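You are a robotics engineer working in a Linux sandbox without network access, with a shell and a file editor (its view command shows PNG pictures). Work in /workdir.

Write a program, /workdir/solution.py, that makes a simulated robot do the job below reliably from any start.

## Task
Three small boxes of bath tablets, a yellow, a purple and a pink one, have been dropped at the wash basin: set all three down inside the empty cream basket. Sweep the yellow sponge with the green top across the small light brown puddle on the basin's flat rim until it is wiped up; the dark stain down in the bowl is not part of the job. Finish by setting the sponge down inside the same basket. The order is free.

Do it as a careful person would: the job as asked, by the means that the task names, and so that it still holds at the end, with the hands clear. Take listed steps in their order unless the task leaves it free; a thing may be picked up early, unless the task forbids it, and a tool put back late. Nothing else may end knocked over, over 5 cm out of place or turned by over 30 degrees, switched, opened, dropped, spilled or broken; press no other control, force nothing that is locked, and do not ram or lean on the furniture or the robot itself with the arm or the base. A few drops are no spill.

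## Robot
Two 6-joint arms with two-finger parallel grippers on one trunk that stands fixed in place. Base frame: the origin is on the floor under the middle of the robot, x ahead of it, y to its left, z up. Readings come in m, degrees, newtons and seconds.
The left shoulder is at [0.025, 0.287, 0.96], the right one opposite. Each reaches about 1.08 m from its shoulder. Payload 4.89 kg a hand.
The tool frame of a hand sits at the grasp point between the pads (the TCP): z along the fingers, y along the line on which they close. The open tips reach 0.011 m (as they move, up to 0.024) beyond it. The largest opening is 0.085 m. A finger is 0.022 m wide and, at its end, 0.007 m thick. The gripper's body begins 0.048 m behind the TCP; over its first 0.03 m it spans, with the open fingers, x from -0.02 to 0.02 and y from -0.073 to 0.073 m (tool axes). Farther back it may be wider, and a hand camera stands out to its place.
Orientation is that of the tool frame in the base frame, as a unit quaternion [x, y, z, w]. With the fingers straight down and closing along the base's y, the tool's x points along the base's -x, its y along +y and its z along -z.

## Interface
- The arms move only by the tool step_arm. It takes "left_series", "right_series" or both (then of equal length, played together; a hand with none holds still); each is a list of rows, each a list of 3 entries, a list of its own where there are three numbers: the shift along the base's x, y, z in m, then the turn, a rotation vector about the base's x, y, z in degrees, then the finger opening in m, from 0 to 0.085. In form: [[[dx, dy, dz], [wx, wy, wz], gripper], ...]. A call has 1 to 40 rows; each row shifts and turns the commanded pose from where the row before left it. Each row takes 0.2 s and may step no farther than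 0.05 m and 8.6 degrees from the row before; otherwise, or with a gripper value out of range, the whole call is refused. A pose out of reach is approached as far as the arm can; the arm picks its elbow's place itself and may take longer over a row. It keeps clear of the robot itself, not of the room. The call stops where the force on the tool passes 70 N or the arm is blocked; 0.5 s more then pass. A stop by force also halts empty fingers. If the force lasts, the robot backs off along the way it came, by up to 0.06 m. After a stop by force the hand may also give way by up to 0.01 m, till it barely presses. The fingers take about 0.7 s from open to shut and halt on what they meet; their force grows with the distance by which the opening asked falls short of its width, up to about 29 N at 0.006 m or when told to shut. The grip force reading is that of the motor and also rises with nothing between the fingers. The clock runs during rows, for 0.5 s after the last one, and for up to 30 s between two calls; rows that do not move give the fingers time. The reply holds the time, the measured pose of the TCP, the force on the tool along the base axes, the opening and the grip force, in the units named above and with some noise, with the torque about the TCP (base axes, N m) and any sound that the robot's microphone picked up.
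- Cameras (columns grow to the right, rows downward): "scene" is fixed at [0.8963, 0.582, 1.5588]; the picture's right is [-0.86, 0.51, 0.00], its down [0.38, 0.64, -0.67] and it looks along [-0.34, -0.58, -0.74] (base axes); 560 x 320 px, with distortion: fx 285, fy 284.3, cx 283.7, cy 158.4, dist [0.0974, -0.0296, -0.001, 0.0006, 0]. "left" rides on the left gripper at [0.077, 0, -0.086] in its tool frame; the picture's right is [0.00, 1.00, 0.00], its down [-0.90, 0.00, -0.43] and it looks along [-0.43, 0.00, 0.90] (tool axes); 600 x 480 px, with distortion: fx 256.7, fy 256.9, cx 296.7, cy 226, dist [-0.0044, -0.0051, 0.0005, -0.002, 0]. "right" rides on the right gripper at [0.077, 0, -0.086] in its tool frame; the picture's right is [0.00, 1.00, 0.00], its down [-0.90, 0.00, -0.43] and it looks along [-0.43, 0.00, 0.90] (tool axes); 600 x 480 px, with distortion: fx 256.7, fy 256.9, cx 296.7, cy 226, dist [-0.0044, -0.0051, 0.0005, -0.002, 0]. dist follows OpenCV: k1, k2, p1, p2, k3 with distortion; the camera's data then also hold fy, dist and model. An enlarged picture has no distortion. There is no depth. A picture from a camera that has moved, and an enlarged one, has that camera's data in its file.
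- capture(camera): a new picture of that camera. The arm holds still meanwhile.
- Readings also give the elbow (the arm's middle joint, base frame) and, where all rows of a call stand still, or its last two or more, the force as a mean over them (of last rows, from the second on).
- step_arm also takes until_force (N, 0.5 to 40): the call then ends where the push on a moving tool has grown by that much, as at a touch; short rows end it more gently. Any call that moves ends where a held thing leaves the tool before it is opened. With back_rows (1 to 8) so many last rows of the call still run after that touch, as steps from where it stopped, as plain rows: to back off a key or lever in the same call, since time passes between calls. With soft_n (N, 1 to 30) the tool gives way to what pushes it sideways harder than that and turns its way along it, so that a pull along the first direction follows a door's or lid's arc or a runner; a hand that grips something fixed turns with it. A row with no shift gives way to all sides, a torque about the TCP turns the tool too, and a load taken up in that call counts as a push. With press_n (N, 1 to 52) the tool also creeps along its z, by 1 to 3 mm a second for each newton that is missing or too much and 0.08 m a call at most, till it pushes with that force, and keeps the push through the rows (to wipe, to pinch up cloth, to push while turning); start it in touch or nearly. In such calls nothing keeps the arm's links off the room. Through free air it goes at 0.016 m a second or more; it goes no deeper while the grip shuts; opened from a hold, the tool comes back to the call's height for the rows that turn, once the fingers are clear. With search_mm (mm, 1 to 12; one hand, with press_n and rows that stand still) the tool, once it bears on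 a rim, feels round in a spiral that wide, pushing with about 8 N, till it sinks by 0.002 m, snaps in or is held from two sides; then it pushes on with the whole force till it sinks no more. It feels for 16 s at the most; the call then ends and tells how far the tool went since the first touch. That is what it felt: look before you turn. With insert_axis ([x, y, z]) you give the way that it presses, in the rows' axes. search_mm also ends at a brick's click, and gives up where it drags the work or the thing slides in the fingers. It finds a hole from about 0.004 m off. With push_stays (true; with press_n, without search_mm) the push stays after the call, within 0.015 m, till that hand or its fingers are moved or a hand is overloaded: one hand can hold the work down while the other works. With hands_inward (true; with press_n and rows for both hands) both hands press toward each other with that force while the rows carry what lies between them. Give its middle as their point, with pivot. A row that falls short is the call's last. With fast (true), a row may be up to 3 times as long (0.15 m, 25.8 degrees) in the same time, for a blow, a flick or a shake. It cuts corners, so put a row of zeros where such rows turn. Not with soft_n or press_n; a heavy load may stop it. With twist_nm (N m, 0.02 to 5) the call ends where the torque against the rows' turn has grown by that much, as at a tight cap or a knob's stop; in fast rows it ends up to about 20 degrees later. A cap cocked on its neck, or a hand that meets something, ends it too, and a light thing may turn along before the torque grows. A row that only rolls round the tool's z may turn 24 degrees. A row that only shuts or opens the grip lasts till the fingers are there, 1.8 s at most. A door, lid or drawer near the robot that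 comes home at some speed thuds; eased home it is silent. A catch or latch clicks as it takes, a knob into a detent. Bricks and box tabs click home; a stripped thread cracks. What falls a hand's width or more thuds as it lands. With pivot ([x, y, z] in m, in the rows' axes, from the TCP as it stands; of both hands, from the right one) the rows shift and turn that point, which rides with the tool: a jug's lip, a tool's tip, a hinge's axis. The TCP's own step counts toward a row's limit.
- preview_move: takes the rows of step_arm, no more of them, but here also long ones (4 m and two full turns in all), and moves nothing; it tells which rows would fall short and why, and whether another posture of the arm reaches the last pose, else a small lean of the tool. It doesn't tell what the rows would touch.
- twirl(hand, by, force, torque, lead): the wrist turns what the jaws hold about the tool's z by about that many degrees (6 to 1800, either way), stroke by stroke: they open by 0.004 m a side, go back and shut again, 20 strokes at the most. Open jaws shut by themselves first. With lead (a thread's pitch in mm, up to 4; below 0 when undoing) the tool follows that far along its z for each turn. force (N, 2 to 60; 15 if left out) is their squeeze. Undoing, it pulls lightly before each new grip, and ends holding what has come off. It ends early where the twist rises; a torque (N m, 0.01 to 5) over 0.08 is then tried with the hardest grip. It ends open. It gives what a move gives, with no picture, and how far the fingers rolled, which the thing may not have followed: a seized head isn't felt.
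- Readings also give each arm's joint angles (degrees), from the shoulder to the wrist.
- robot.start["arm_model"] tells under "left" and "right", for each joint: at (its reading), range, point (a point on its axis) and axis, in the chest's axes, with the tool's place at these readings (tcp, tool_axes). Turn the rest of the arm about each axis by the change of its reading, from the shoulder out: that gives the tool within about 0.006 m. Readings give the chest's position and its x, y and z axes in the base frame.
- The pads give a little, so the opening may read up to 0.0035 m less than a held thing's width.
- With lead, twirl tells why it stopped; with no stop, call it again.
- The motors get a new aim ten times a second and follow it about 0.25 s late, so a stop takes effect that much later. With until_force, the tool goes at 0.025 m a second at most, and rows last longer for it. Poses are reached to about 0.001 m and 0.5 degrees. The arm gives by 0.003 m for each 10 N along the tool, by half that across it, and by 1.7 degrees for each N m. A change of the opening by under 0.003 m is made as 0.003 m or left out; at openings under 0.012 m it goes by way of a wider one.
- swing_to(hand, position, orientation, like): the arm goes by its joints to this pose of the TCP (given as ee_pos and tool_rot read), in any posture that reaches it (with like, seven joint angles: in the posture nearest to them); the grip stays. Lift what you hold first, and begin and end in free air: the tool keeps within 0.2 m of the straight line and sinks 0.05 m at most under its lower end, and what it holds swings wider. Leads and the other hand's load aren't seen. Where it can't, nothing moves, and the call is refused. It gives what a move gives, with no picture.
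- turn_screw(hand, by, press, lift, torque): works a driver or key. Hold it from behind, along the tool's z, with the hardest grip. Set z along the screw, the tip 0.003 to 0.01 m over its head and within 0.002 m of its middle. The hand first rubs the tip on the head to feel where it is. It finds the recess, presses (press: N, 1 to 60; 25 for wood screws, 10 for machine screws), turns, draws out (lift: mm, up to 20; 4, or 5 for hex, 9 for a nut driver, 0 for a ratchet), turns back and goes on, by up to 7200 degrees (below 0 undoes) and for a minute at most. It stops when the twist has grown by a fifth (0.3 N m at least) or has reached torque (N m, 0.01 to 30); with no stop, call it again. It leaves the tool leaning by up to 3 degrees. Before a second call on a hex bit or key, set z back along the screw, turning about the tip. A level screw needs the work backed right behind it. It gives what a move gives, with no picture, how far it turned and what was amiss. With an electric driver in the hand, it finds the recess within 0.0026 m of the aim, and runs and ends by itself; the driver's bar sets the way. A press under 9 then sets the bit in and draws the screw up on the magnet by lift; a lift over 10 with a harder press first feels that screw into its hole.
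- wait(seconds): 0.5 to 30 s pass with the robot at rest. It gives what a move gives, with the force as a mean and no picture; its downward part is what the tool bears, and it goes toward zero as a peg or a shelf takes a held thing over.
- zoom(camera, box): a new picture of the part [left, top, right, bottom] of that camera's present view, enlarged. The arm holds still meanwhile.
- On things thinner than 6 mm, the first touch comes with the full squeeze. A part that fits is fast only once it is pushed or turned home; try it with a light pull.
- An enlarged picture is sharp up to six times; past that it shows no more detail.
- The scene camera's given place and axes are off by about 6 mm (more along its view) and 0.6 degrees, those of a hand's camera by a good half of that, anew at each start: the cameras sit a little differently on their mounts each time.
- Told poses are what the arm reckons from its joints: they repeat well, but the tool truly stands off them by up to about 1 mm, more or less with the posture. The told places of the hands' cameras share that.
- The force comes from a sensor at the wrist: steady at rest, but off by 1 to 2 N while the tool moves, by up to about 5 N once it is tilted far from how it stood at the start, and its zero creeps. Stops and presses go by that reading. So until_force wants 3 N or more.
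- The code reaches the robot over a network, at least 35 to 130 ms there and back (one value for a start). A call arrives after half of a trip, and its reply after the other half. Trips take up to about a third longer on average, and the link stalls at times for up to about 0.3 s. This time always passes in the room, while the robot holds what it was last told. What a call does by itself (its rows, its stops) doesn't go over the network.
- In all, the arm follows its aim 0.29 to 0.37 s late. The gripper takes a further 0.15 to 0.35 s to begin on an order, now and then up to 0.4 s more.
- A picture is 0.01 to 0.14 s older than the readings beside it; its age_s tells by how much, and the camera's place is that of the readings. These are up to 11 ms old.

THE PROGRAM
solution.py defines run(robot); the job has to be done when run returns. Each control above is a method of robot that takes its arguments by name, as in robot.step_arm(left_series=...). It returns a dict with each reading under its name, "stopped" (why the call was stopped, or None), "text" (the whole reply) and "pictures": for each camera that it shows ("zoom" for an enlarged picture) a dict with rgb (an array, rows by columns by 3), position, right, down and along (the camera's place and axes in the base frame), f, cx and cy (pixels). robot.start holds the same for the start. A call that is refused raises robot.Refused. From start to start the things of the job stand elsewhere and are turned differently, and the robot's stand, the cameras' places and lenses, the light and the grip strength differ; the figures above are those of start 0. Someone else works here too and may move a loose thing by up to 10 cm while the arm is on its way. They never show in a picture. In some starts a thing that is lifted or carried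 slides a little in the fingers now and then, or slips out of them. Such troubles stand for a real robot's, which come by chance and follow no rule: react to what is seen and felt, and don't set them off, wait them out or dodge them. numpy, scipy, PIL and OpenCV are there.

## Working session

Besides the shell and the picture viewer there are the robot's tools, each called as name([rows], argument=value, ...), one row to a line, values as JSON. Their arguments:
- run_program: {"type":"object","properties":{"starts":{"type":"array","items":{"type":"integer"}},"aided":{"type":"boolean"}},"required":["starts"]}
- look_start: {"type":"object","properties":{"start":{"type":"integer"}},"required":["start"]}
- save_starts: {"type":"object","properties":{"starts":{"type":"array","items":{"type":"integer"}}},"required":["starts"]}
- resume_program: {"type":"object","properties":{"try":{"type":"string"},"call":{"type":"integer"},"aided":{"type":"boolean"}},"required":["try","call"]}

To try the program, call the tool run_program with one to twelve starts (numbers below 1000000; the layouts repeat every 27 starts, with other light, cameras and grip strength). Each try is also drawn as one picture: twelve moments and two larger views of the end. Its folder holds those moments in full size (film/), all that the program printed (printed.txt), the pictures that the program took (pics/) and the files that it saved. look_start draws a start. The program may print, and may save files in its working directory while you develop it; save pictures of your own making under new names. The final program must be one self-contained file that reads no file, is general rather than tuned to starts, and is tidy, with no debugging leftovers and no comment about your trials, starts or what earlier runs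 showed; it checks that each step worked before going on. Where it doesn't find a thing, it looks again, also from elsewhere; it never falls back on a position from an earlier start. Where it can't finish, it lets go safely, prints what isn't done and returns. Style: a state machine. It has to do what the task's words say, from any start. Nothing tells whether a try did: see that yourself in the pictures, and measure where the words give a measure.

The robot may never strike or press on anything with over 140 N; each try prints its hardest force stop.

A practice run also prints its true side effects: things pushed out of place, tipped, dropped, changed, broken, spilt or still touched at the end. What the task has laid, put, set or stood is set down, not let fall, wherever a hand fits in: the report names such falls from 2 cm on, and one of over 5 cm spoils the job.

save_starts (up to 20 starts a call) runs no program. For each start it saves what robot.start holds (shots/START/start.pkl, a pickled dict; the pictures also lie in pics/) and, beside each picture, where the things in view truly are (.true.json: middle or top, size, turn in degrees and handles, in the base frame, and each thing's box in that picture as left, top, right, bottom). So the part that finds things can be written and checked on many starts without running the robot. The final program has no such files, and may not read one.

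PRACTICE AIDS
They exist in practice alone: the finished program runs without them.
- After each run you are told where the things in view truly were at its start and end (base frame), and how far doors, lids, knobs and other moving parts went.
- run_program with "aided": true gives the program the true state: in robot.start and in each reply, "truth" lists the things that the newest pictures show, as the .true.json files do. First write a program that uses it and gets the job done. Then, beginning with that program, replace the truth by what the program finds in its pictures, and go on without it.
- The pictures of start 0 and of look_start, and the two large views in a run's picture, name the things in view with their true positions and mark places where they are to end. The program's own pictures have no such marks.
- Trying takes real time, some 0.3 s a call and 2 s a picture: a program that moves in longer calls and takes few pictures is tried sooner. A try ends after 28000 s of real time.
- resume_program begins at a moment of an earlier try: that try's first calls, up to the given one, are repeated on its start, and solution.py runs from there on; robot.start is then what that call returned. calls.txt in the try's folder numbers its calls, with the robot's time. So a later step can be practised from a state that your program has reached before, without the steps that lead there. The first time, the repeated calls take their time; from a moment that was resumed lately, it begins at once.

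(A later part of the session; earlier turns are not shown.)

```bash
cd /workdir && ls && wc -l src/*.py && cat src/p4.py
```

```text
build.sh
dev
pics
runs
shots
solution.py
src
start0
   76 src/debug.py
  250 src/p1.py
  420 src/p2.py
  399 src/p3.py
  397 src/p4.py
 1542 total


# ------------------------------------------------------------------ the job

State = enum.Enum("State", "SURVEY CHOOSE PLAN APPROACH GRASP WIPE CARRY SET_DOWN RECOVER INSPECT DONE")


def pointing(yaw=0, ahead=0, right=0):
    """Tool axes with the fingers down, turned about the vertical, then tipped ahead or to the right."""
    return turn("x", -right) @ turn("y", -ahead) @ turn("z", yaw) @ turn("y", 180)


class Job:
    """The state machine.  Each state's method does one step, checks it and names the next state."""

    STATIONS = {  # hand, place from the middle of the bowl, tool axes
        "left rest": ("left", (-0.2, 0.27, 1.1), pointing()),
        "right rest": ("right", (-0.255, -0.23, 1.08), pointing(ahead=15)),
        "bowl": ("left", (-0.04, 0.03, 0.97), pointing()),
        "basket": ("left", (-0.015, 0.35, 1.02), pointing()),
        "rim": ("right", (-0.09, -0.25, 0.96), pointing(90, right=25)),
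        "bowl, right": ("right", (-0.06, -0.1, 0.97), pointing(90)),
        "bowl, left": ("left", (-0.03, 0.13, 0.97), pointing(-90)),
        "back": ("left", (0.0, 0.12, 1.0), pointing(ahead=22))}
    SEARCH = ("bowl", "basket", "rim", "bowl, right", "bowl, left", "back")
    MOST_STEPS, MOST_TROUBLES, MOST_WIPES = 260, 7, 4

    def __init__(self, robot):
        self.robot = robot
        self.arms = {hand: Arm(robot, hand) for hand in HANDS}
        self.world = self.planner = None
        self.name = self.grasp = None  # the thing in work and how it is to be taken
        self.arm = self.grip = None    # the arm in work and its grip while it holds the thing
        self.target = self.room = None  # where the held thing is to stand, and the clearance there
        self.casts = dict.fromkeys(HANDS, (0, None))  # each camera's tint, from its widest view of the basin
        self.puddle = None             # the wet points that were last seen
        self.dry = self.swept = False  # the rim was seen dry; it was swept since it was last seen
        self.wipes = self.looks = 0
        self.basket_checked = False
        self.delivered, self.troubles = set(), dict.fromkeys(THINGS + (None,), 0)

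    def run(self):
        steps = {State.SURVEY: self.survey, State.CHOOSE: self.choose, State.PLAN: self.plan,
                 State.APPROACH: self.approach, State.GRASP: self.take, State.WIPE: self.wipe,
                 State.CARRY: self.carry, State.SET_DOWN: self.set_down, State.RECOVER: self.recover,
                 State.INSPECT: self.inspect}
        state = State.SURVEY
        for _ in range(self.MOST_STEPS):
            if DEBUG: DEBUG("state", state.name, self.name, self, None)
            try:
                state = steps[state]()
            except (Trouble, self.robot.Refused) as trouble:
                print(f"{state.name.lower()}, {self.name or 'looking round'}: {trouble}")
                self.troubles[self.name] += 1
                state = State.RECOVER
            if state is State.DONE or self.troubles[None] >= self.MOST_TROUBLES:
                break
        self.finish()

    # -------------------------------------------------------------- shared steps

    def go(self, arm, tool):
        """Take an arm through free air to a pose, with whatever it holds."""
        loaded = self.grip is not None and arm is self.arm
        points = gripper_points(self.grip.width if loaded else arm.opening)
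        if loaded:
            points = np.vstack([points, self.grip.body()])
        way = self.planner.route(arm, tool, points, self.name if loaded else None)
        for start, end in zip(way, way[1:]):
            arm.travel(arm.forward(arm.swing(start, end, 0.025 if loaded else 0.035, eased=True)[0])[0])

    def station(self, name):
        hand, place, axes = self.STATIONS[name]
        return self.arms[hand], make_pose(self.world.basin.origin + place, axes)

    def rest(self, hand):
        arm, tool = self.station(f"{hand} rest")
        if np.linalg.norm(arm.tool[:3, 3] - tool[:3, 3]) > 0.03:
            self.go(arm, tool)

    def work_at(self, arm, tool):
        """Go to a pose once the other arm is out of the way."""
        self.rest("right" if arm.hand == "left" else "left")
        self.go(arm, tool)

    def look(self, arm):
        view = arm.view()
        self.casts[arm.hand] = max(self.casts[arm.hand], view.measure_cast(self.world.basin), key=lambda cast: cast[0])
        view.sort_colours(self.casts[arm.hand][1])
        return view

    def look_from(self, station):
        arm, tool = self.station(station)
        self.work_at(arm, tool)
        if arm.opening < MAX_OPENING and not (self.grip and arm is self.arm):
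            arm.set_fingers(MAX_OPENING)
        view = self.look(arm)
        if self.grip and arm is self.arm:
            view.hide(Block(arm.tool @ self.grip.pose, self.grip.size))
        return view

    def notice(self, view):
        """Update the things that are not in a hand; returns the names of those seen."""
        names = [name for name in THINGS[::-1] if not (self.grip and name == self.name)]
        return {name for name in names if self.world.find_thing(name, view)}

    def seek(self, name):
        """Look for a thing from one station after another."""
        first = ("rim",) if name == SPONGE and not self.wipes else ()
        for station in first + self.SEARCH:
            if name in self.notice(self.look_from(station)):
                return
        raise Trouble("it is nowhere to be seen")

    def seek_basket(self):
        for station in ("basket", "left rest", "bowl, left"):
            view = self.look_from(station)
            if self.world.find_basket(view):
                return view
        raise Trouble("the basket is nowhere to be seen")

    def check_rim(self):
        """Find the puddle, or what is left of it; only a clear view of its place shows it dry."""
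        for station in ("rim", "right rest", "bowl, right"):
            view = self.look_from(station)
            self.notice(view)
            patches, seen = self.world.find_puddle(view)
            if DEBUG: DEBUG("puddle", station, patches, seen, [view])
            if self.puddle is None and patches and len(patches[0]) > 100:
                self.puddle = patches[0]
                return
            if self.puddle is not None:
                middle = self.puddle.mean(0)
                left_over = [patch for patch in patches if np.linalg.norm(patch.mean(0) - middle) < 0.1]
                shown = (np.linalg.norm(self.puddle[::5, None] - seen[np.linalg.norm(seen - middle, axis=1) < 0.1],
                                        axis=-1).min(1, initial=1) < 0.003).mean()
                if left_over or shown > 0.95:
                    self.puddle = np.vstack([self.puddle] + left_over)
                    self.dry, self.swept = not left_over, False
                    return
        raise Trouble("the puddle's place can't be seen")

    def check_grip(self):
        """Look how the thing sits in the hand, and raise Trouble if it is gone."""
        view = self.look(self.arm)
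        held = self.world.find_held(self.name, view, Block(self.arm.tool @ self.grip.pose, self.grip.size))
        if held is not None:
            self.grip = Grip(self.name, np.linalg.inv(self.arm.tool) @ held.pose, held.size)
        elif not self.arm.squeezing:
            self.grip = None
            raise Trouble("it is not in the hand")
        view.hide(Block(self.arm.tool @ self.grip.pose, self.grip.size))
        return view

    def to_wipe(self):
        """The puddle if the thing in work is wanted for wiping, else None."""
        wanted = self.name == SPONGE and not (self.dry or self.swept) and self.wipes < self.MOST_WIPES
        return self.puddle if wanted else None

    def left_to_do(self):
        return [name for name in THINGS if name not in self.delivered and self.troubles[name] < self.MOST_TROUBLES]

    def direct_grasp(self, name, puddle):
        """The best grasp by the hand that wipes the puddle or, if none is given, that fills the basket."""
        arm = self.arms["left" if puddle is None else "right"]
        return self.planner.grasp(arm, name, lambda grips: self.planner.room_to_use(name, grips, puddle))

    def destination(self):
        """Where the held thing goes next and the room there: the basket if this grip will do, else the bowl."""
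        if self.arm.hand == "left" and self.to_wipe() is None:
            (room,), (pose,) = self.planner.basket_places(self.name, [self.grip])
            if room > Planner.LEAST:
                return pose, room
        (room,), (pose,) = self.planner.handover_places(self.arm, self.name, [self.grip], self.to_wipe())
        if room < Planner.LEAST:
            self.let_go()
            raise Trouble("no free place to set it down")
        return pose, room

    def let_go(self):
        """Lower the held thing on the most open place of the bowl till it touches, and open the hand."""
        poses = self.planner.bowl_spots(self.arm, self.name, self.grip.size)
        room = self.planner.room_to_put(self.arm, self.name, [self.grip], poses)[0]
        tool = poses[np.argmax(room)] @ self.grip.tool_in_thing
        self.work_at(self.arm, raised(tool, Planner.HOVER))
        self.arm.feel_to(raised(tool, -0.02), 0.003)
        self.arm.set_fingers(self.grip.loose)
        self.grip = None
        self.arm.rise(Planner.HOVER)

    def make_room(self):
        """If the basket has no place for the thing in work, have the worst placed box set down anew."""
        grips = Grip.options(self.name, SIZE[self.name])
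        boxes = [name for name in self.delivered & set(BOXES) if self.planner.misfit(name) > 0.006]
        if boxes and self.planner.room_to_use(self.name, grips, None).max() < Planner.LEAST:
            self.delivered.remove(max(boxes, key=self.planner.misfit))

    # -------------------------------------------------------------- states

    def survey(self):
        """Find the basin, the basket, the stain and the things."""
        if self.world is None:
            views = [arm.view() if self.troubles[None] else arm.view(self.robot.start) for arm in self.arms.values()]
            basin = find_basin(views + [View(self.robot.start["pictures"]["scene"])])
            if basin is None:
                for arm in self.arms.values():
                    arm.travel(arm.line(make_pose([-0.02, -0.05 * arm.tool[1, 3], 0.02]) @ arm.tool, 0.01))
                raise Trouble("the basin is not recognised")
            self.world = World(basin)
            self.planner = Planner(self.world, self.arms)
        basket_view = self.seek_basket()
        bowl_view = self.look_from("bowl")
        self.world.basin = find_basin([basket_view, bowl_view], self.world.basin) or self.world.basin
        self.world.find_stain(bowl_view)
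        self.notice(bowl_view)
        return State.CHOOSE

    def choose(self):
        """The boxes first, and of those one that can go straight into the basket; then the sponge."""
        world, self.name, self.looks = self.world, None, 0
        todo = self.left_to_do()
        if not todo:
            return State.INSPECT
        boxes = sorted(set(todo) & set(BOXES) & set(world.things), key=lambda name: -world.things[name].centre[1])
        direct = (name for name in boxes if (grasp := self.direct_grasp(name, None)) and grasp.room >= Planner.ENOUGH)
        self.name = next(direct, (boxes + todo)[0])
        if self.name == SPONGE and not self.dry and (self.puddle is None or self.swept):
            self.check_rim()
        if self.name not in world.things:
            self.seek(self.name)
        return State.PLAN

    def plan(self):
        """Take the thing with the hand that needs it if there is room, else for a handover."""
        planner, name, puddle = self.planner, self.name, self.to_wipe()
        grasp = self.direct_grasp(name, puddle)
        for arm in self.arms.values():
            if grasp is None or grasp.room < Planner.ENOUGH:
                other = planner.grasp(arm, name, lambda grips: planner.handover_places(arm, name, grips, puddle)[0])
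                if other and (grasp is None or other.room > grasp.room + 0.003):
                    grasp = other
        if grasp is None:
            self.make_room()
            raise Trouble("no grasp with room round it")
        self.grasp, self.arm = grasp, grasp.arm
        return State.APPROACH

    def approach(self):
        """Hover over the thing and make sure that it still stands as planned."""
        planned = self.world.things[self.name]
        self.arm.opening = self.grasp.grip.wide
        self.work_at(self.arm, raised(self.grasp.tool, Planner.HOVER))
        if self.name not in self.notice(self.look(self.arm)):
            raise Trouble("it is not where it was")
        self.looks += 1
        if self.world.things[self.name].differs_by(planned) < (0.003 if self.looks < 3 else 0.007):
            return State.GRASP
        if self.looks > 6:
            raise Trouble("its place doesn't become clear")
        return State.PLAN

    def take(self):
        """Come down round the thing, close on it, lift it and see that it came along."""
        arm, grip, planned = self.arm, self.grasp.grip, self.world.things[self.name]
        if arm.feel_to(self.grasp.tool, 0.005):
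            self.planner.barred.append(self.grasp.tool)
            raise Trouble("the hand touched something on the way down")
        seen = self.world.find_thing(self.name, self.look(arm))
        if not seen or np.linalg.norm((self.world.things[self.name].centre - planned.centre)[:2]) > 0.011:
            raise Trouble("it is not between the fingers")
        arm.set_fingers(grip.squeeze)
        self.grip, self.looks = grip, 0
        del self.world.things[self.name]
        arm.rise(Planner.HOVER)
        self.check_grip()
        return self.onward()

    def onward(self):
        """The state that follows once the thing is safely in the hand."""
        puddle, self.target, self.basket_checked = self.to_wipe(), None, False
        if puddle is not None and self.arm.hand == "right":
            if self.planner.wiping_lanes(puddle, [self.grip])[0][0] > Planner.LEAST:
                return State.WIPE
        return State.CARRY

    def wipe(self):
        """Press the sponge on the rim and sweep it to and fro over the puddle, lane by lane."""
        arm = self.arm
        lanes = self.planner.wiping_lanes(self.puddle, [self.grip])[1][0] @ self.grip.tool_in_thing
        self.work_at(arm, raised(lanes[0, 0], 0.04))
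        if not arm.feel_to(raised(lanes[0, 0], -0.012), 0.003) or arm.tool[2, 3] > lanes[0, 0, 2, 3] + 0.02:
            raise Trouble("the sponge did not come down on the rim")
        self.wipes += 1
        for far, near in lanes:
            ends = [arm.tool[:2, 3], far[:2, 3], near[:2, 3], far[:2, 3]]
            path = np.vstack([np.linspace(a, b, int(np.linalg.norm(b - a) / 0.009) + 4)[1:] for a, b in zip(ends, ends[1:])])
            stopped = arm.follow(make_pose(stack_xyz(*path.T, arm.tool[2, 3]), far[:3, :3]),
                                 press_n=6.0, insert_axis=[0, 0, -1])
            if stopped:
                raise Trouble(f"the stroke was stopped: {stopped}")
        self.swept = True
        arm.rise(0.06)
        self.check_grip()
        return State.CARRY

    def carry(self):
        """Bring the thing over its place and make sure that grip and place are still as planned."""
        arm, world = self.arm, self.world
        self.looks += 1
        if self.looks > 6:
            raise Trouble("the place for it doesn't become clear")
        if self.target is None:
            self.target, self.room = self.destination()
        self.work_at(arm, raised(self.target @ self.grip.tool_in_thing, Planner.HOVER))
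        view = self.check_grip()
        if world.basket.covers(self.target[:3, 3]) and not (self.basket_checked or world.basket_stays(view)):
            self.notice(self.seek_basket())
            self.target, self.basket_checked = None, True
            return State.CARRY
        self.notice(view)
        room = self.planner.room_to_put(arm, self.name, [self.grip], self.target[None])[0, 0]
        if room < max(min(self.room - 0.002, 0.005), Planner.LEAST):
            self.target, self.room = self.destination()
        hover = raised(self.target @ self.grip.tool_in_thing, Planner.HOVER)
        if np.linalg.norm(hover[:3, 3] - arm.tool[:3, 3]) > 0.02 or angle_between(hover, arm.tool) > 10:
            return State.CARRY
        self.go(arm, hover)
        return State.SET_DOWN

    def set_down(self):
        """Lower the thing till it stands, let go, rise and see where it is."""
        arm, tool = self.arm, self.target @ self.grip.tool_in_thing
        if not (arm.feel_to(raised(tool, 0.012), 0.005) or arm.feel_to(raised(tool, -0.015), 0.002)):
            raise Trouble("it met no ground")
        if arm.tool[2, 3] > tool[2, 3] + 0.006:
            self.check_grip()
            sole = Block(arm.tool @ self.grip.pose, self.grip.size).corners()[:, 2].min()
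            if sole > self.target[2, 3] - self.grip.size[2] / 2 + 0.01:
                self.planner.barred.append(tool)
                raise Trouble("something is in its way")
        arm.set_fingers(self.planner.release(arm, self.name, self.grip))
        self.world.things[self.name], self.grip = Block(arm.tool @ self.grip.pose, self.grip.size), None
        arm.rise(Planner.HOVER)
        self.notice(self.look(arm))
        if self.world.in_basket(self.name):
            self.delivered.add(self.name)
        return State.CHOOSE

    def recover(self):
        """Get clear, find out whether the hand still holds the thing, and else look for it anew."""
        if self.name is None:
            return State.SURVEY
        arm, self.looks = self.arm, 0
        if arm is not None:
            if self.grip is None and arm.opening < self.grasp.grip.loose:
                arm.set_fingers(self.grasp.grip.loose)
            height = np.clip(self.world.support(arm.tool[:3, 3]) + 0.13 - arm.tool[2, 3], 0, 0.1)
            if height > 0.005:
                arm.follow(arm.line(raised(arm.tool, height), 0.01))
        if self.grip is not None:
            self.check_grip()
            if self.troubles[self.name] < self.MOST_TROUBLES:
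                return self.onward()
            self.let_go()
        self.world.things.pop(self.name, None)
        return State.CHOOSE

    def inspect(self):
        """See that all lies in the basket; what has left it is fetched again."""
        if self.swept:
            self.check_rim()
        seen = self.notice(self.seek_basket())
        sponge = self.world.things.get(SPONGE)
        for name in sorted(self.delivered):
            covered = name != SPONGE and sponge and sponge.gap(self.world.things[name].centre) < 0.03
            if not (self.world.in_basket(name) and (name in seen or covered)):
                self.delivered.remove(name)
                self.troubles[name] += 1
                del self.world.things[name]
        return State.CHOOSE if self.left_to_do() else State.DONE

    def finish(self):
        """Leave the hands empty and clear, and tell what is not done."""
        try:
            if self.grip is not None:
                self.let_go()
            for hand in HANDS if self.world else ():
                self.rest(hand)
        except (Trouble, self.robot.Refused) as trouble:
            print(f"Not done: clearing the hands ({trouble}).")
        undone = [f"the {name} is not set down in the basket" for name in THINGS if name not in self.delivered]
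        undone += [] if self.dry else ["the puddle is not wiped up"]
        print("Not done: " + "; ".join(undone) + "." if undone else "Done: the rim is dry and all lies in the basket.")


def run(robot):
    Job(robot).run()
```

```bash
cd /workdir && cat src/p3.py
```

```text
# ------------------------------------------------------------------ moving

class Trouble(Exception):
    """A step did not go as planned."""


class Arm:
    """One arm: its kinematics, its latest readings and its plain motions."""

    def __init__(self, robot, hand):
        self.robot, self.hand = robot, hand
        model = robot.start["arm_model"][hand]
        chest, chest_axes = np.array(robot.start["chest position"]), np.array(robot.start["chest axes"])
        self.used = [i for i, (low, high) in enumerate(model["range"]) if high > low]
        self.home = np.radians(model["at"])[self.used]
        self.limits = np.radians(model["range"])[self.used]
        self.pivots = np.array(model["point"])[self.used] @ chest_axes + chest
        self.axes = np.array(model["axis"])[self.used] @ chest_axes
        self.home_tool = make_pose(np.array(model["tcp"]) @ chest_axes + chest,
                                   (np.array(model["tool_axes"]) @ chest_axes).T)
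        self.opening = MAX_OPENING  # as asked; `width` is the opening as read
        self.mount = (0.5, None)    # the contrast to beat, and the camera's measured place on the tool
        self.read(robot.start)

    def read(self, reply):
        self.tool = make_pose(reply[f"{self.hand}_ee_pos"], Rotation.from_quat(reply[f"{self.hand}_tool_rot"]).as_matrix())
        self.joints = np.radians(reply[f"{self.hand}_joint angles"])[self.used]
        self.width = reply[f"{self.hand}_opening"]
        self.squeezing = reply[f"{self.hand}_grasp_force"] > 2.5

    def forward(self, joints):
        """Tool poses, joint points and joint axes for rows of joint angles."""
        motion, pivots, axes = make_pose(np.zeros((len(joints), 3))), [], []
        for pivot, axis, angle in zip(self.pivots, self.axes, (joints - self.home).T):
            pivots.append(motion[:, :3, :3] @ pivot + motion[:, :3, 3])
            axes.append(motion[:, :3, :3] @ axis)
            rotation = Rotation.from_rotvec(angle[:, None] * axis).as_matrix()
            motion = motion @ make_pose(pivot - rotation @ pivot, rotation)
        return motion @ self.home_tool, np.stack(pivots, 1), np.stack(axes, 1)

    def solve(self, tools, seeds=None):
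        """Joint angles for tool poses, in the arm's present posture, and which poses they reach."""
        joints = np.array(np.broadcast_to(self.home if seeds is None else seeds, (len(tools), 6)))
        open_rows = np.arange(len(tools))
        for _ in range(24):
            now, pivots, axes = self.forward(joints[open_rows])
            twist = Rotation.from_matrix(tools[open_rows, :3, :3] @ np.swapaxes(now[:, :3, :3], 1, 2)).as_rotvec()
            error = np.hstack([tools[open_rows, :3, 3] - now[:, :3, 3], 0.3 * twist])
            effect = np.concatenate([np.cross(axes, now[:, None, :3, 3] - pivots), 0.3 * axes], 2)
            step = np.linalg.solve(effect @ np.swapaxes(effect, 1, 2) + 1e-5 * np.eye(6), effect @ error[..., None])[..., 0]
            joints[open_rows] += step / np.maximum(1, np.abs(step).max(1, keepdims=True) / 0.4)
            joints[:, 2] = np.maximum(joints[:, 2], 0.3)  # keep the elbow a little bent
            open_rows = open_rows[np.linalg.norm(error, axis=1) > 3e-4]
            if not len(open_rows):
                break
        joints[:, 5] = (joints[:, 5] + np.pi) % (2 * np.pi) - np.pi
        reached = ((joints > self.limits[:, 0] + 0.03) & (joints < self.limits[:, 1] - 0.03)).all(1)
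        reached &= np.sin(joints[:, 4]) > 0.4
        reached[open_rows] = False
        return joints, reached

    def spheres(self, joints):
        """Centres and radii of spheres that fill the links; the last one holds the gripper."""
        tools, pivots, _ = self.forward(joints)
        _, shoulder, elbow, wrist1, wrist2, _ = np.moveaxis(pivots, 1, 0)
        tcp, ahead = tools[:, :3, 3], tools[:, :3, 2]
        inward, wrist3 = wrist2 - wrist1, tcp - 0.242 * ahead
        links = [(shoulder, elbow + inward, 0.058, 6), (elbow + inward / 2, elbow, 0.06, 2), (elbow, wrist1, 0.045, 11),
                 (wrist1 - 0.18 * inward, wrist2, 0.045, 6), (wrist2 - 0.2 * (wrist3 - wrist2), wrist3, 0.045, 4),
                 (wrist3 - 0.02 * ahead, tcp - 0.115 * ahead, 0.041, 8), (tcp - 0.06 * ahead, tcp, 0.1, 1)]
        centres = np.concatenate([np.linspace(a, b, count, axis=1) for a, b, _, count in links], 1)
        return centres, np.concatenate([np.full(count, radius) for _, _, radius, count in links])

    def swing(self, start, end, step, eased=False):
        """Joint angles on the straight way between two postures, about `step` of travel apart."""
        tools = self.forward(np.linspace(start, end, 9))[0]
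        travel = max(np.linalg.norm(np.diff(tools[:, :3, 3], axis=0), axis=1).max() * 8,
                     max(angle_between(a, b) for a, b in zip(tools, tools[1:])) * 8 * 0.0045)
        share = np.linspace(0, 1, int(travel / step * (1.5 if eased else 1)) + 3)[1:]
        return start + np.outer(share * share * (3 - 2 * share) if eased else share, end - start), travel

    def follow(self, tools, **options):
        """Lead the tool through poses, one a row.  Returns why it was stopped, or None."""
        poses = np.concatenate([self.tool[None], tools])
        shifts = np.diff(poses[:, :3, 3], axis=0)
        turns = Rotation.from_matrix(poses[1:, :3, :3] @ np.swapaxes(poses[:-1, :3, :3], 1, 2)).as_rotvec(degrees=True)
        rows = [[shift, twist, float(self.opening)] for shift, twist in zip(shifts.tolist(), turns.tolist())]
        for first in range(0, len(rows), 40):
            reply = self.robot.step_arm(**{f"{self.hand}_series": rows[first:first + 40]}, **options)
            self.read(reply)
            if reply["stopped"]:
                return reply["stopped"]
        return None

    def travel(self, tools):
        """Follow poses through free air and make sure of arriving."""
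        stopped = self.follow(tools)
        if stopped:
            raise Trouble(f"the {self.hand} arm was stopped: {stopped}")
        if np.linalg.norm(self.tool[:3, 3] - tools[-1][:3, 3]) > 0.006 or angle_between(self.tool, tools[-1]) > 3:
            raise Trouble(f"the {self.hand} arm fell short")

    def line(self, tool, step):
        """Poses on the straight way to a pose that is turned hardly at all from the present one."""
        count = int(np.linalg.norm(tool[:3, 3] - self.tool[:3, 3]) / step) + 1
        return make_pose(np.linspace(self.tool[:3, 3], tool[:3, 3], count + 1)[1:], tool[:3, :3])

    def rise(self, height):
        self.travel(self.line(raised(self.tool, height), 0.01))

    def feel_to(self, tool, step):
        """Go straight to a pose but stop at a touch.  Returns why it was stopped, or None."""
        return self.follow(self.line(tool, step), until_force=4.0)

    def set_fingers(self, opening):
        self.opening = opening
        self.follow(np.repeat(self.tool[None], 6, 0))

    def view(self, reply=None):
        """The hand camera's picture, new or from a reply, with the camera where its clearest view put it."""
        view = View((reply or self.robot.capture(camera=self.hand))["pictures"][self.hand])
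        if self.width > MAX_OPENING - 0.001:
            self.mount = max(self.mount, view.measure_mount(self.tool), key=lambda fit: fit[0])
        view.mount_on(self.tool, self.mount[1], self.width)
        return view


class Grip:
    """How a thing sits in a hand: its frame (z up, y from pad to pad) as seen from the tool.

    A thing that is to be stood up lies `tipped` by so many degrees about its y when it is taken.
    """

    LEANS = (0, 16, -16, 22, -22, 30, -30, 38, -38, 45, -45)

    def __init__(self, name, pose, size, tipped=0):
        self.pose, self.size, self.width, self.tipped = pose, size, size[1], tipped
        self.tool_in_thing = np.linalg.inv(pose)
        self.tool_at_taking = turned("y", tipped) @ self.tool_in_thing
        self.lean = np.degrees(np.arccos(np.clip(-pose[2, 2], -1, 1)))
        self.wide, self.loose = min(self.width + 0.025, MAX_OPENING), self.width + 0.008
        self.squeeze = self.closed(name, self.width)

    @staticmethod
    def closed(name, width):
        """The opening that holds a thing; sponge and boxes give, so this sets the force."""
        return width * 0.66 if name == SPONGE else width - (0.006 if width > 0.04 else 0.008)

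    def body(self):
        """Points of the thing in the tool frame, less the sole on which it will stand."""
        corners = CORNERS * self.size
        corners[::2, 2] += 0.012
        return transform(self.pose, surface_points(corners))

    @classmethod
    def options(cls, name, size):
        """The grips from above on a thing whose y side fits between the fingers."""
        grips = []
        for lean in cls.LEANS if size[1] < 0.07 else ():
            axes = turn("y", 180 + lean)
            depth = min(0.018 if name == SPONGE else 0.026, size[2] - 0.005 - 0.011 * abs(axes[0, 2]))
            tips = np.array([-depth / 2 * np.tan(np.radians(lean)), 0, size[2] / 2 - depth])
            tool = make_pose(tips - fingertip(cls.closed(name, size[1])) * axes[:, 2], axes)
            grips.append(cls(name, np.linalg.inv(tool), size))
        return grips

    @classmethod
    def kinds(cls, name, size):
        """Lists of like grips: the plain ones and, on a box that lies flat, those that will stand it up."""
        plain = cls.options(name, size)
        if name == SPONGE or size[2] > size.min():
            return [plain] if plain else []
        tippings = [(grip, 90 * np.sign(lean)) for grip, lean in zip(plain, cls.LEANS) if abs(lean) >= 30]
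        return [plain, [cls(name, grip.pose @ turned("y", angle), size[::-1], angle) for grip, angle in tippings]]


class Grasp:
    """A planned grasp on a thing in some pose, with the clearances for taking the thing and for using it."""

    def __init__(self, arm, pose, grip, take, use):
        self.arm, self.tool, self.grip, self.room = arm, pose @ grip.tool_at_taking, grip, min(take, use)
        self.merit = self.room + 0.2 * (take + use) - 3e-5 * grip.lean - 1e-5 * angle_between(self.tool, arm.tool)
        self.merit += 0.005 * bool(grip.tipped)


class Planner:
    """Chooses grips, places and ways by the room that they leave round hand, arm and load."""

    HOVER = 0.085  # a hand comes down on a thing or a place from this height
    AMPLE, ENOUGH, LEAST = 0.012, 0.007, 0.002  # clearances
    BOX_SLOTS = [(0.054, 0.04), (0.054, 0.005), (0.054, -0.03)]  # abreast in the far half of the basket
    SPONGE_SLOT = (-0.052, 0.0)

    def __init__(self, world, arms):
        self.world, self.arms = world, arms
        self.barred = []  # tool poses on the way to which an arm was stopped

    def room_for(self, poses, points, name, limit):
        """The least distance of a posed body from everything but the named thing, up to a limit."""
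        cloud = transform(poses, points)
        room = np.minimum(self.world.basin.gap(cloud).min(1) + 0.006, limit)
        reach = np.linalg.norm(points, axis=1).max() + limit
        for block in self.world.obstacles(name):
            near = block.gap(poses[:, :3, 3]) < reach
            if near.any():
                room[near] = np.minimum(room[near], block.gap(cloud[near]).min(1))
        return room

    def clearance(self, arm, joints, points, name, limit):
        """Like room_for, for an arm in these postures with these points on its tool."""
        centres, radii = arm.spheres(joints)
        gaps = [shape.gap(centres[:, :-1]) - radii[:-1] for shape in self.world.obstacles(name) + [self.world.basin]]
        links = np.min(gaps, (0, 2)) - 0.004
        links = np.minimum(links, 0.002 + 0.4 * links)  # the links' shapes are rough, so they get a wider berth
        return np.minimum(links, self.room_for(arm.forward(joints)[0], points, name, limit))

    def arms_apart(self, arm, joints):
        """The distance of an arm in these postures from the other arm as it stands."""
        other, = (each for each in self.arms.values() if each is not arm)
        (centres, radii), (theirs, their_radii) = arm.spheres(joints), other.spheres(other.joints[None])
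        return (np.linalg.norm(centres[:, :, None] - theirs[0], axis=-1) - radii[:, None] - their_radii).min((1, 2))

    def shaft(self, arm, tools, points, name, heights=(0, HOVER, 0.025, 0.055)):
        """The clearance of tool poses and of the way straight up from them; -1 out of reach."""
        room, joints = np.full(len(tools), self.AMPLE), np.tile(arm.home, (len(tools), 1))
        for barred in self.barred:
            room[(np.abs(tools - barred)[:, :3] < [0.15, 0.15, 0.15, 0.012]).all((1, 2))] = -1
        for height in heights:
            alive = np.flatnonzero(room > 0)
            if len(alive):
                joints[alive], reached = arm.solve(raised(tools[alive], height), joints[alive])
                room[alive[~reached]], alive = -1, alive[reached]
            if len(alive):
                room[alive] = np.minimum(room[alive], self.clearance(arm, joints[alive], points, name, self.AMPLE))
        return room

    def room_to_take(self, arm, name, grips, poses):
        """Clearance for each grip (rows) on the thing in each pose (columns)."""
        tools = np.array([poses @ grip.tool_at_taking for grip in grips])
        room = self.shaft(arm, tools.reshape(-1, 4, 4), gripper_points(grips[0].wide), name)
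        return room.reshape(len(grips), -1)

    def room_to_put(self, arm, name, grips, poses):
        """Clearance for setting the thing down with each grip (rows) in each pose (columns)."""
        tools = np.array([poses @ grip.tool_in_thing for grip in grips])
        room = self.shaft(arm, tools.reshape(-1, 4, 4), gripper_points(grips[0].loose), name)
        return np.minimum(room.reshape(len(grips), -1), self.room_beside(name, grips[0], poses))

    def room_beside(self, name, grip, poses):
        return self.room_for(poses, transform(grip.tool_in_thing, grip.body()), name, self.AMPLE)

    def release(self, arm, name, grip):
        """The widest opening that leaves the fingers room to rise from a thing that is set down."""
        way_up = raised(arm.tool, [0, 0.025, 0.055])
        for opening in np.linspace(grip.wide, grip.loose, 3):
            if self.room_for(way_up, gripper_points(opening), name, self.AMPLE).min() > self.ENOUGH:
                break
        return opening

    def basket_spots(self, name, size):
        """Poses in the basket worth trying: the next free slot, else wherever there is room."""
        basket = self.world.basket

        def on_floor(spots):
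            return np.array([basket.pose @ make_pose([u, v, size[2] / 2], turn("z", yaw))
                             for u, v in spots for yaw in (90, -90)])

        nudges = np.array([(0, 0), (0, 0.003), (0, -0.003), (-0.005, 0), (0.005, 0)])
        groups = [on_floor(nudges + slot) for slot in ([self.SPONGE_SLOT] if name == SPONGE else self.BOX_SLOTS)]
        nearest = -0.08 if name == SPONGE else 0.04  # the boxes leave the near half to the sponge
        groups.append(on_floor(grid(np.arange(0.08, nearest - 0.001, -0.01), np.linspace(0.045, -0.045, 13))))
        for other, block in self.world.things.items():  # the sponge may also lie on a box that has fallen flat
            top = block.corners()[:, 2].max() - Basket.FLOOR
            if name == SPONGE != other and basket.holds(block) and top < 0.03:
                groups.append(raised(on_floor(nudges + basket.inside.local(block.centre)[:2] * [1, 0.3]), top))
        grips, best, best_room = Grip.options(name, size), groups[0], -1.0
        for poses in groups:
            poses = poses[self.room_beside(name, grips[0], poses) > self.LEAST]
            room = self.room_to_put(self.arms["left"], name, grips[1:7], poses).max() if len(poses) else -1.0
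            if room > best_room:
                best, best_room = poses, room
            if best_room >= 0.005:
                break
        return best

    def basket_places(self, name, grips):
        """For each grip of the left hand, its best pose in the basket and the clearance there."""
        if name != SPONGE and (grips[0].size != SIZE[name]).any():  # a box goes in standing, held by its ends
            return np.full(len(grips), -1.0), [None] * len(grips)
        poses = self.basket_spots(name, grips[0].size)
        room = self.room_to_put(self.arms["left"], name, grips, poses)
        best = np.argmax(np.minimum(room, 0.009) + 0.1 * room - 1e-3 * np.linspace(0, 1, len(poses)), 1)
        return room[np.arange(len(grips)), best], poses[best]

    def misfit(self, name):
        """How far a box in the basket is from standing in one of the slots."""
        size = SIZE[name]
        poses = [self.world.basket.pose @ make_pose([*slot, size[2] / 2], turn("z", 90)) for slot in self.BOX_SLOTS]
        return min(self.world.things[name].differs_by(Block(pose, size)) for pose in poses)

    def lanes(self, puddle, size, yaw):
        """Poses of the sponge at the far and near ends of the strokes that cover the puddle."""
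        (near, right), (far, left) = puddle[:, :2].min(0), puddle[:, :2].max(0)
        inset = min(size[0] / 2 - 0.015, (left - right) / 2)
        lanes = np.linspace(left - inset, right + inset, int((left - right - 2 * inset) / (0.45 * size[0])) + 2)
        ends = [[(x, y, Basin.RIM + size[2] / 2) for x in (max(far + 0.025, near + 0.07), near + 0.012)] for y in lanes]
        return make_pose(ends, turn("z", yaw))

    def wiping_lanes(self, puddle, grips):
        """For each grip of the right hand, the best strokes over the puddle and their clearance."""
        choices = np.array([self.lanes(puddle, grips[0].size, yaw) for yaw in (90, -90, 75, -75, 105, -105)])
        room = self.room_to_put(self.arms["right"], SPONGE, grips, choices.reshape(-1, 4, 4))
        room = room.reshape(len(grips), len(choices), -1).min(2)
        return room.max(1), choices[np.argmax(room - 1e-4 * np.arange(len(choices)), 1)]

    def room_to_use(self, name, grips, puddle):
        """Clearance of each grip for its use: standing a box up, wiping a given puddle, else the basket."""
        if grips[0].tipped:
            return self.handover_places(self.arms["left"], name, grips, None)[0]
        return (self.basket_places(name, grips) if puddle is None else self.wiping_lanes(puddle, grips))[0]

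    def bowl_spots(self, arm, name, size):
        """Poses at the most open places of the bowl's floor, off the stain and near an arm."""
        world = self.world
        spots = grid(np.arange(-0.09, 0.07, 0.025), np.arange(-0.15, 0.16, 0.025), [0]) + world.basin.origin
        spots[:, 2] = Basin.FLOOR + size[2] / 2
        half = np.hypot(*size[:2]) / 2
        share, scale = world.basin.radius(spots)
        level = (Basin.PROFILE[1, 0] - share) * scale > 0.8 * half
        free = np.min([block.gap(spots) for block in world.obstacles(name)], 0) - half
        clean = np.linalg.norm(spots[:, None, :2] - world.stain[:, :2], axis=-1).min(1, initial=1) - half
        merit = np.minimum(free, 0.05) + np.minimum(clean, 0.01) * (2 if name == SPONGE else 0.2)
        merit -= 0.02 * np.linalg.norm(spots[:, :2] - arm.pivots[0, :2], axis=1)
        spots = spots[np.argsort(np.where(level, -merit, np.inf))[:6]]
        return make_pose(spots[:, None], turn("z", np.arange(0, 360, 20))).reshape(-1, 4, 4)

    def handovers(self, name, size, puddle):
        """Poses in the bowl from which the hand that needs the thing can use it, and its clearance."""
        taker = self.arms["left" if puddle is None else "right"]
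        poses = self.bowl_spots(taker, name, size)
        room = np.full(len(poses), -1.0)
        for quarter in (0, 1) if size[0] != size[1] else (0,):
            for grips in Grip.kinds(name, size[[quarter, 1 - quarter, 2]]):
                use = self.room_to_use(name, grips, puddle)
                kept = [i for i in np.argsort(use)[::-1][:3] if use[i] > self.LEAST]
                for yaw in (90 * quarter, 90 * quarter + 180) if kept else ():
                    take = self.room_to_take(taker, name, [grips[i] for i in kept], poses @ turned("z", yaw))
                    room = np.maximum(room, np.minimum(take, use[kept, None]).max(0))
        return poses[room > self.LEAST], room[room > self.LEAST]

    def handover_places(self, arm, name, grips, puddle):
        """For each grip, the best handover pose and the clearance of putting and taking it there."""
        poses, onward = self.handovers(name, grips[0].size, puddle)
        if not len(poses):
            return np.full(len(grips), -1.0), [None] * len(grips)
        room = np.minimum(self.room_to_put(arm, name, grips, poses), onward)
        upright = np.array([(poses @ grip.tool_in_thing)[:, :2, 0] for grip in grips]) @ -arm.tool[:2, 0]
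        best = np.argmax(room - 1e-3 * np.linspace(0, 1, len(poses)) - 2e-4 * upright, 1)
        return room[np.arange(len(grips)), best], poses[best]

    def grasp(self, arm, name, judge):
        """The best grasp of an arm on a thing, given a judge of the room that grips leave afterwards."""
        found, frames = [], self.world.things[name].relabelled()
        for pair in (frames[:2], frames[2:]):
            poses = np.array([frame.pose for frame in pair])
            for grips in Grip.kinds(name, pair[0].size):
                take = self.room_to_take(arm, name, grips, poses)
                kept = np.flatnonzero((take > self.LEAST).any(1))
                for i, use in zip(kept, judge([grips[i] for i in kept]) if len(kept) else ()):
                    found += [Grasp(arm, pose, grips[i], room, use) for pose, room in zip(poses, take[i])]
        return max((grasp for grasp in found if grasp.room > self.LEAST), key=lambda grasp: grasp.merit, default=None)

    def route(self, arm, goal, points, name):
        """Postures that lead to a pose, over raised points if the straight way is tight."""
        hub = self.world.basin.origin + [-0.1, 0.06 if arm.hand == "left" else -0.08, 1.0]
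        layers = [[arm.tool], raised(arm.tool, [0.05, 0.12, 0.2]), make_pose(hub, [arm.tool[:3, :3], goal[:3, :3]]),
                  raised(goal, [0.05, 0.12, 0.2]), [goal]]
        joints, reached = arm.solve(np.concatenate(layers), arm.joints)
        if not reached[-1]:
            raise Trouble(f"the {arm.hand} arm can't reach there")
        joints[0] = arm.solve(arm.tool[None], arm.joints)[0][0] if reached[0] else arm.joints
        layer_of = np.repeat(np.arange(len(layers)), [len(layer) for layer in layers])
        ways = {0: (0.0, np.inf, [0])}  # per posture: cost, least clearance, postures on the way
        for end in np.flatnonzero(reached[1:]) + 1:
            choices = []
            for start, (cost, least, way) in ways.items():
                if layer_of[start] < layer_of[end]:
                    steps, travel = arm.swing(joints[start], joints[end], 0.02)
                    room = np.minimum(self.clearance(arm, steps, points, name, 0.035), self.arms_apart(arm, steps))
                    tight = travel * np.mean((0.035 - room) ** 2) / 0.01 ** 2 + 50 * np.maximum(0.006 - room, 0).sum()
                    choices.append((cost + travel + 0.05 + tight, min(least, room.min()), way + [end]))
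            ways[end] = min(choices)
        _, least, way = ways[len(joints) - 1]
        if DEBUG: DEBUG("route", arm.hand, way, least, None)
        if least < min(self.clearance(arm, joints[:1], points, name, 0.035)[0] - 0.002, 0.0):
            raise Trouble(f"no free way for the {arm.hand} arm")
        return joints[way]
```

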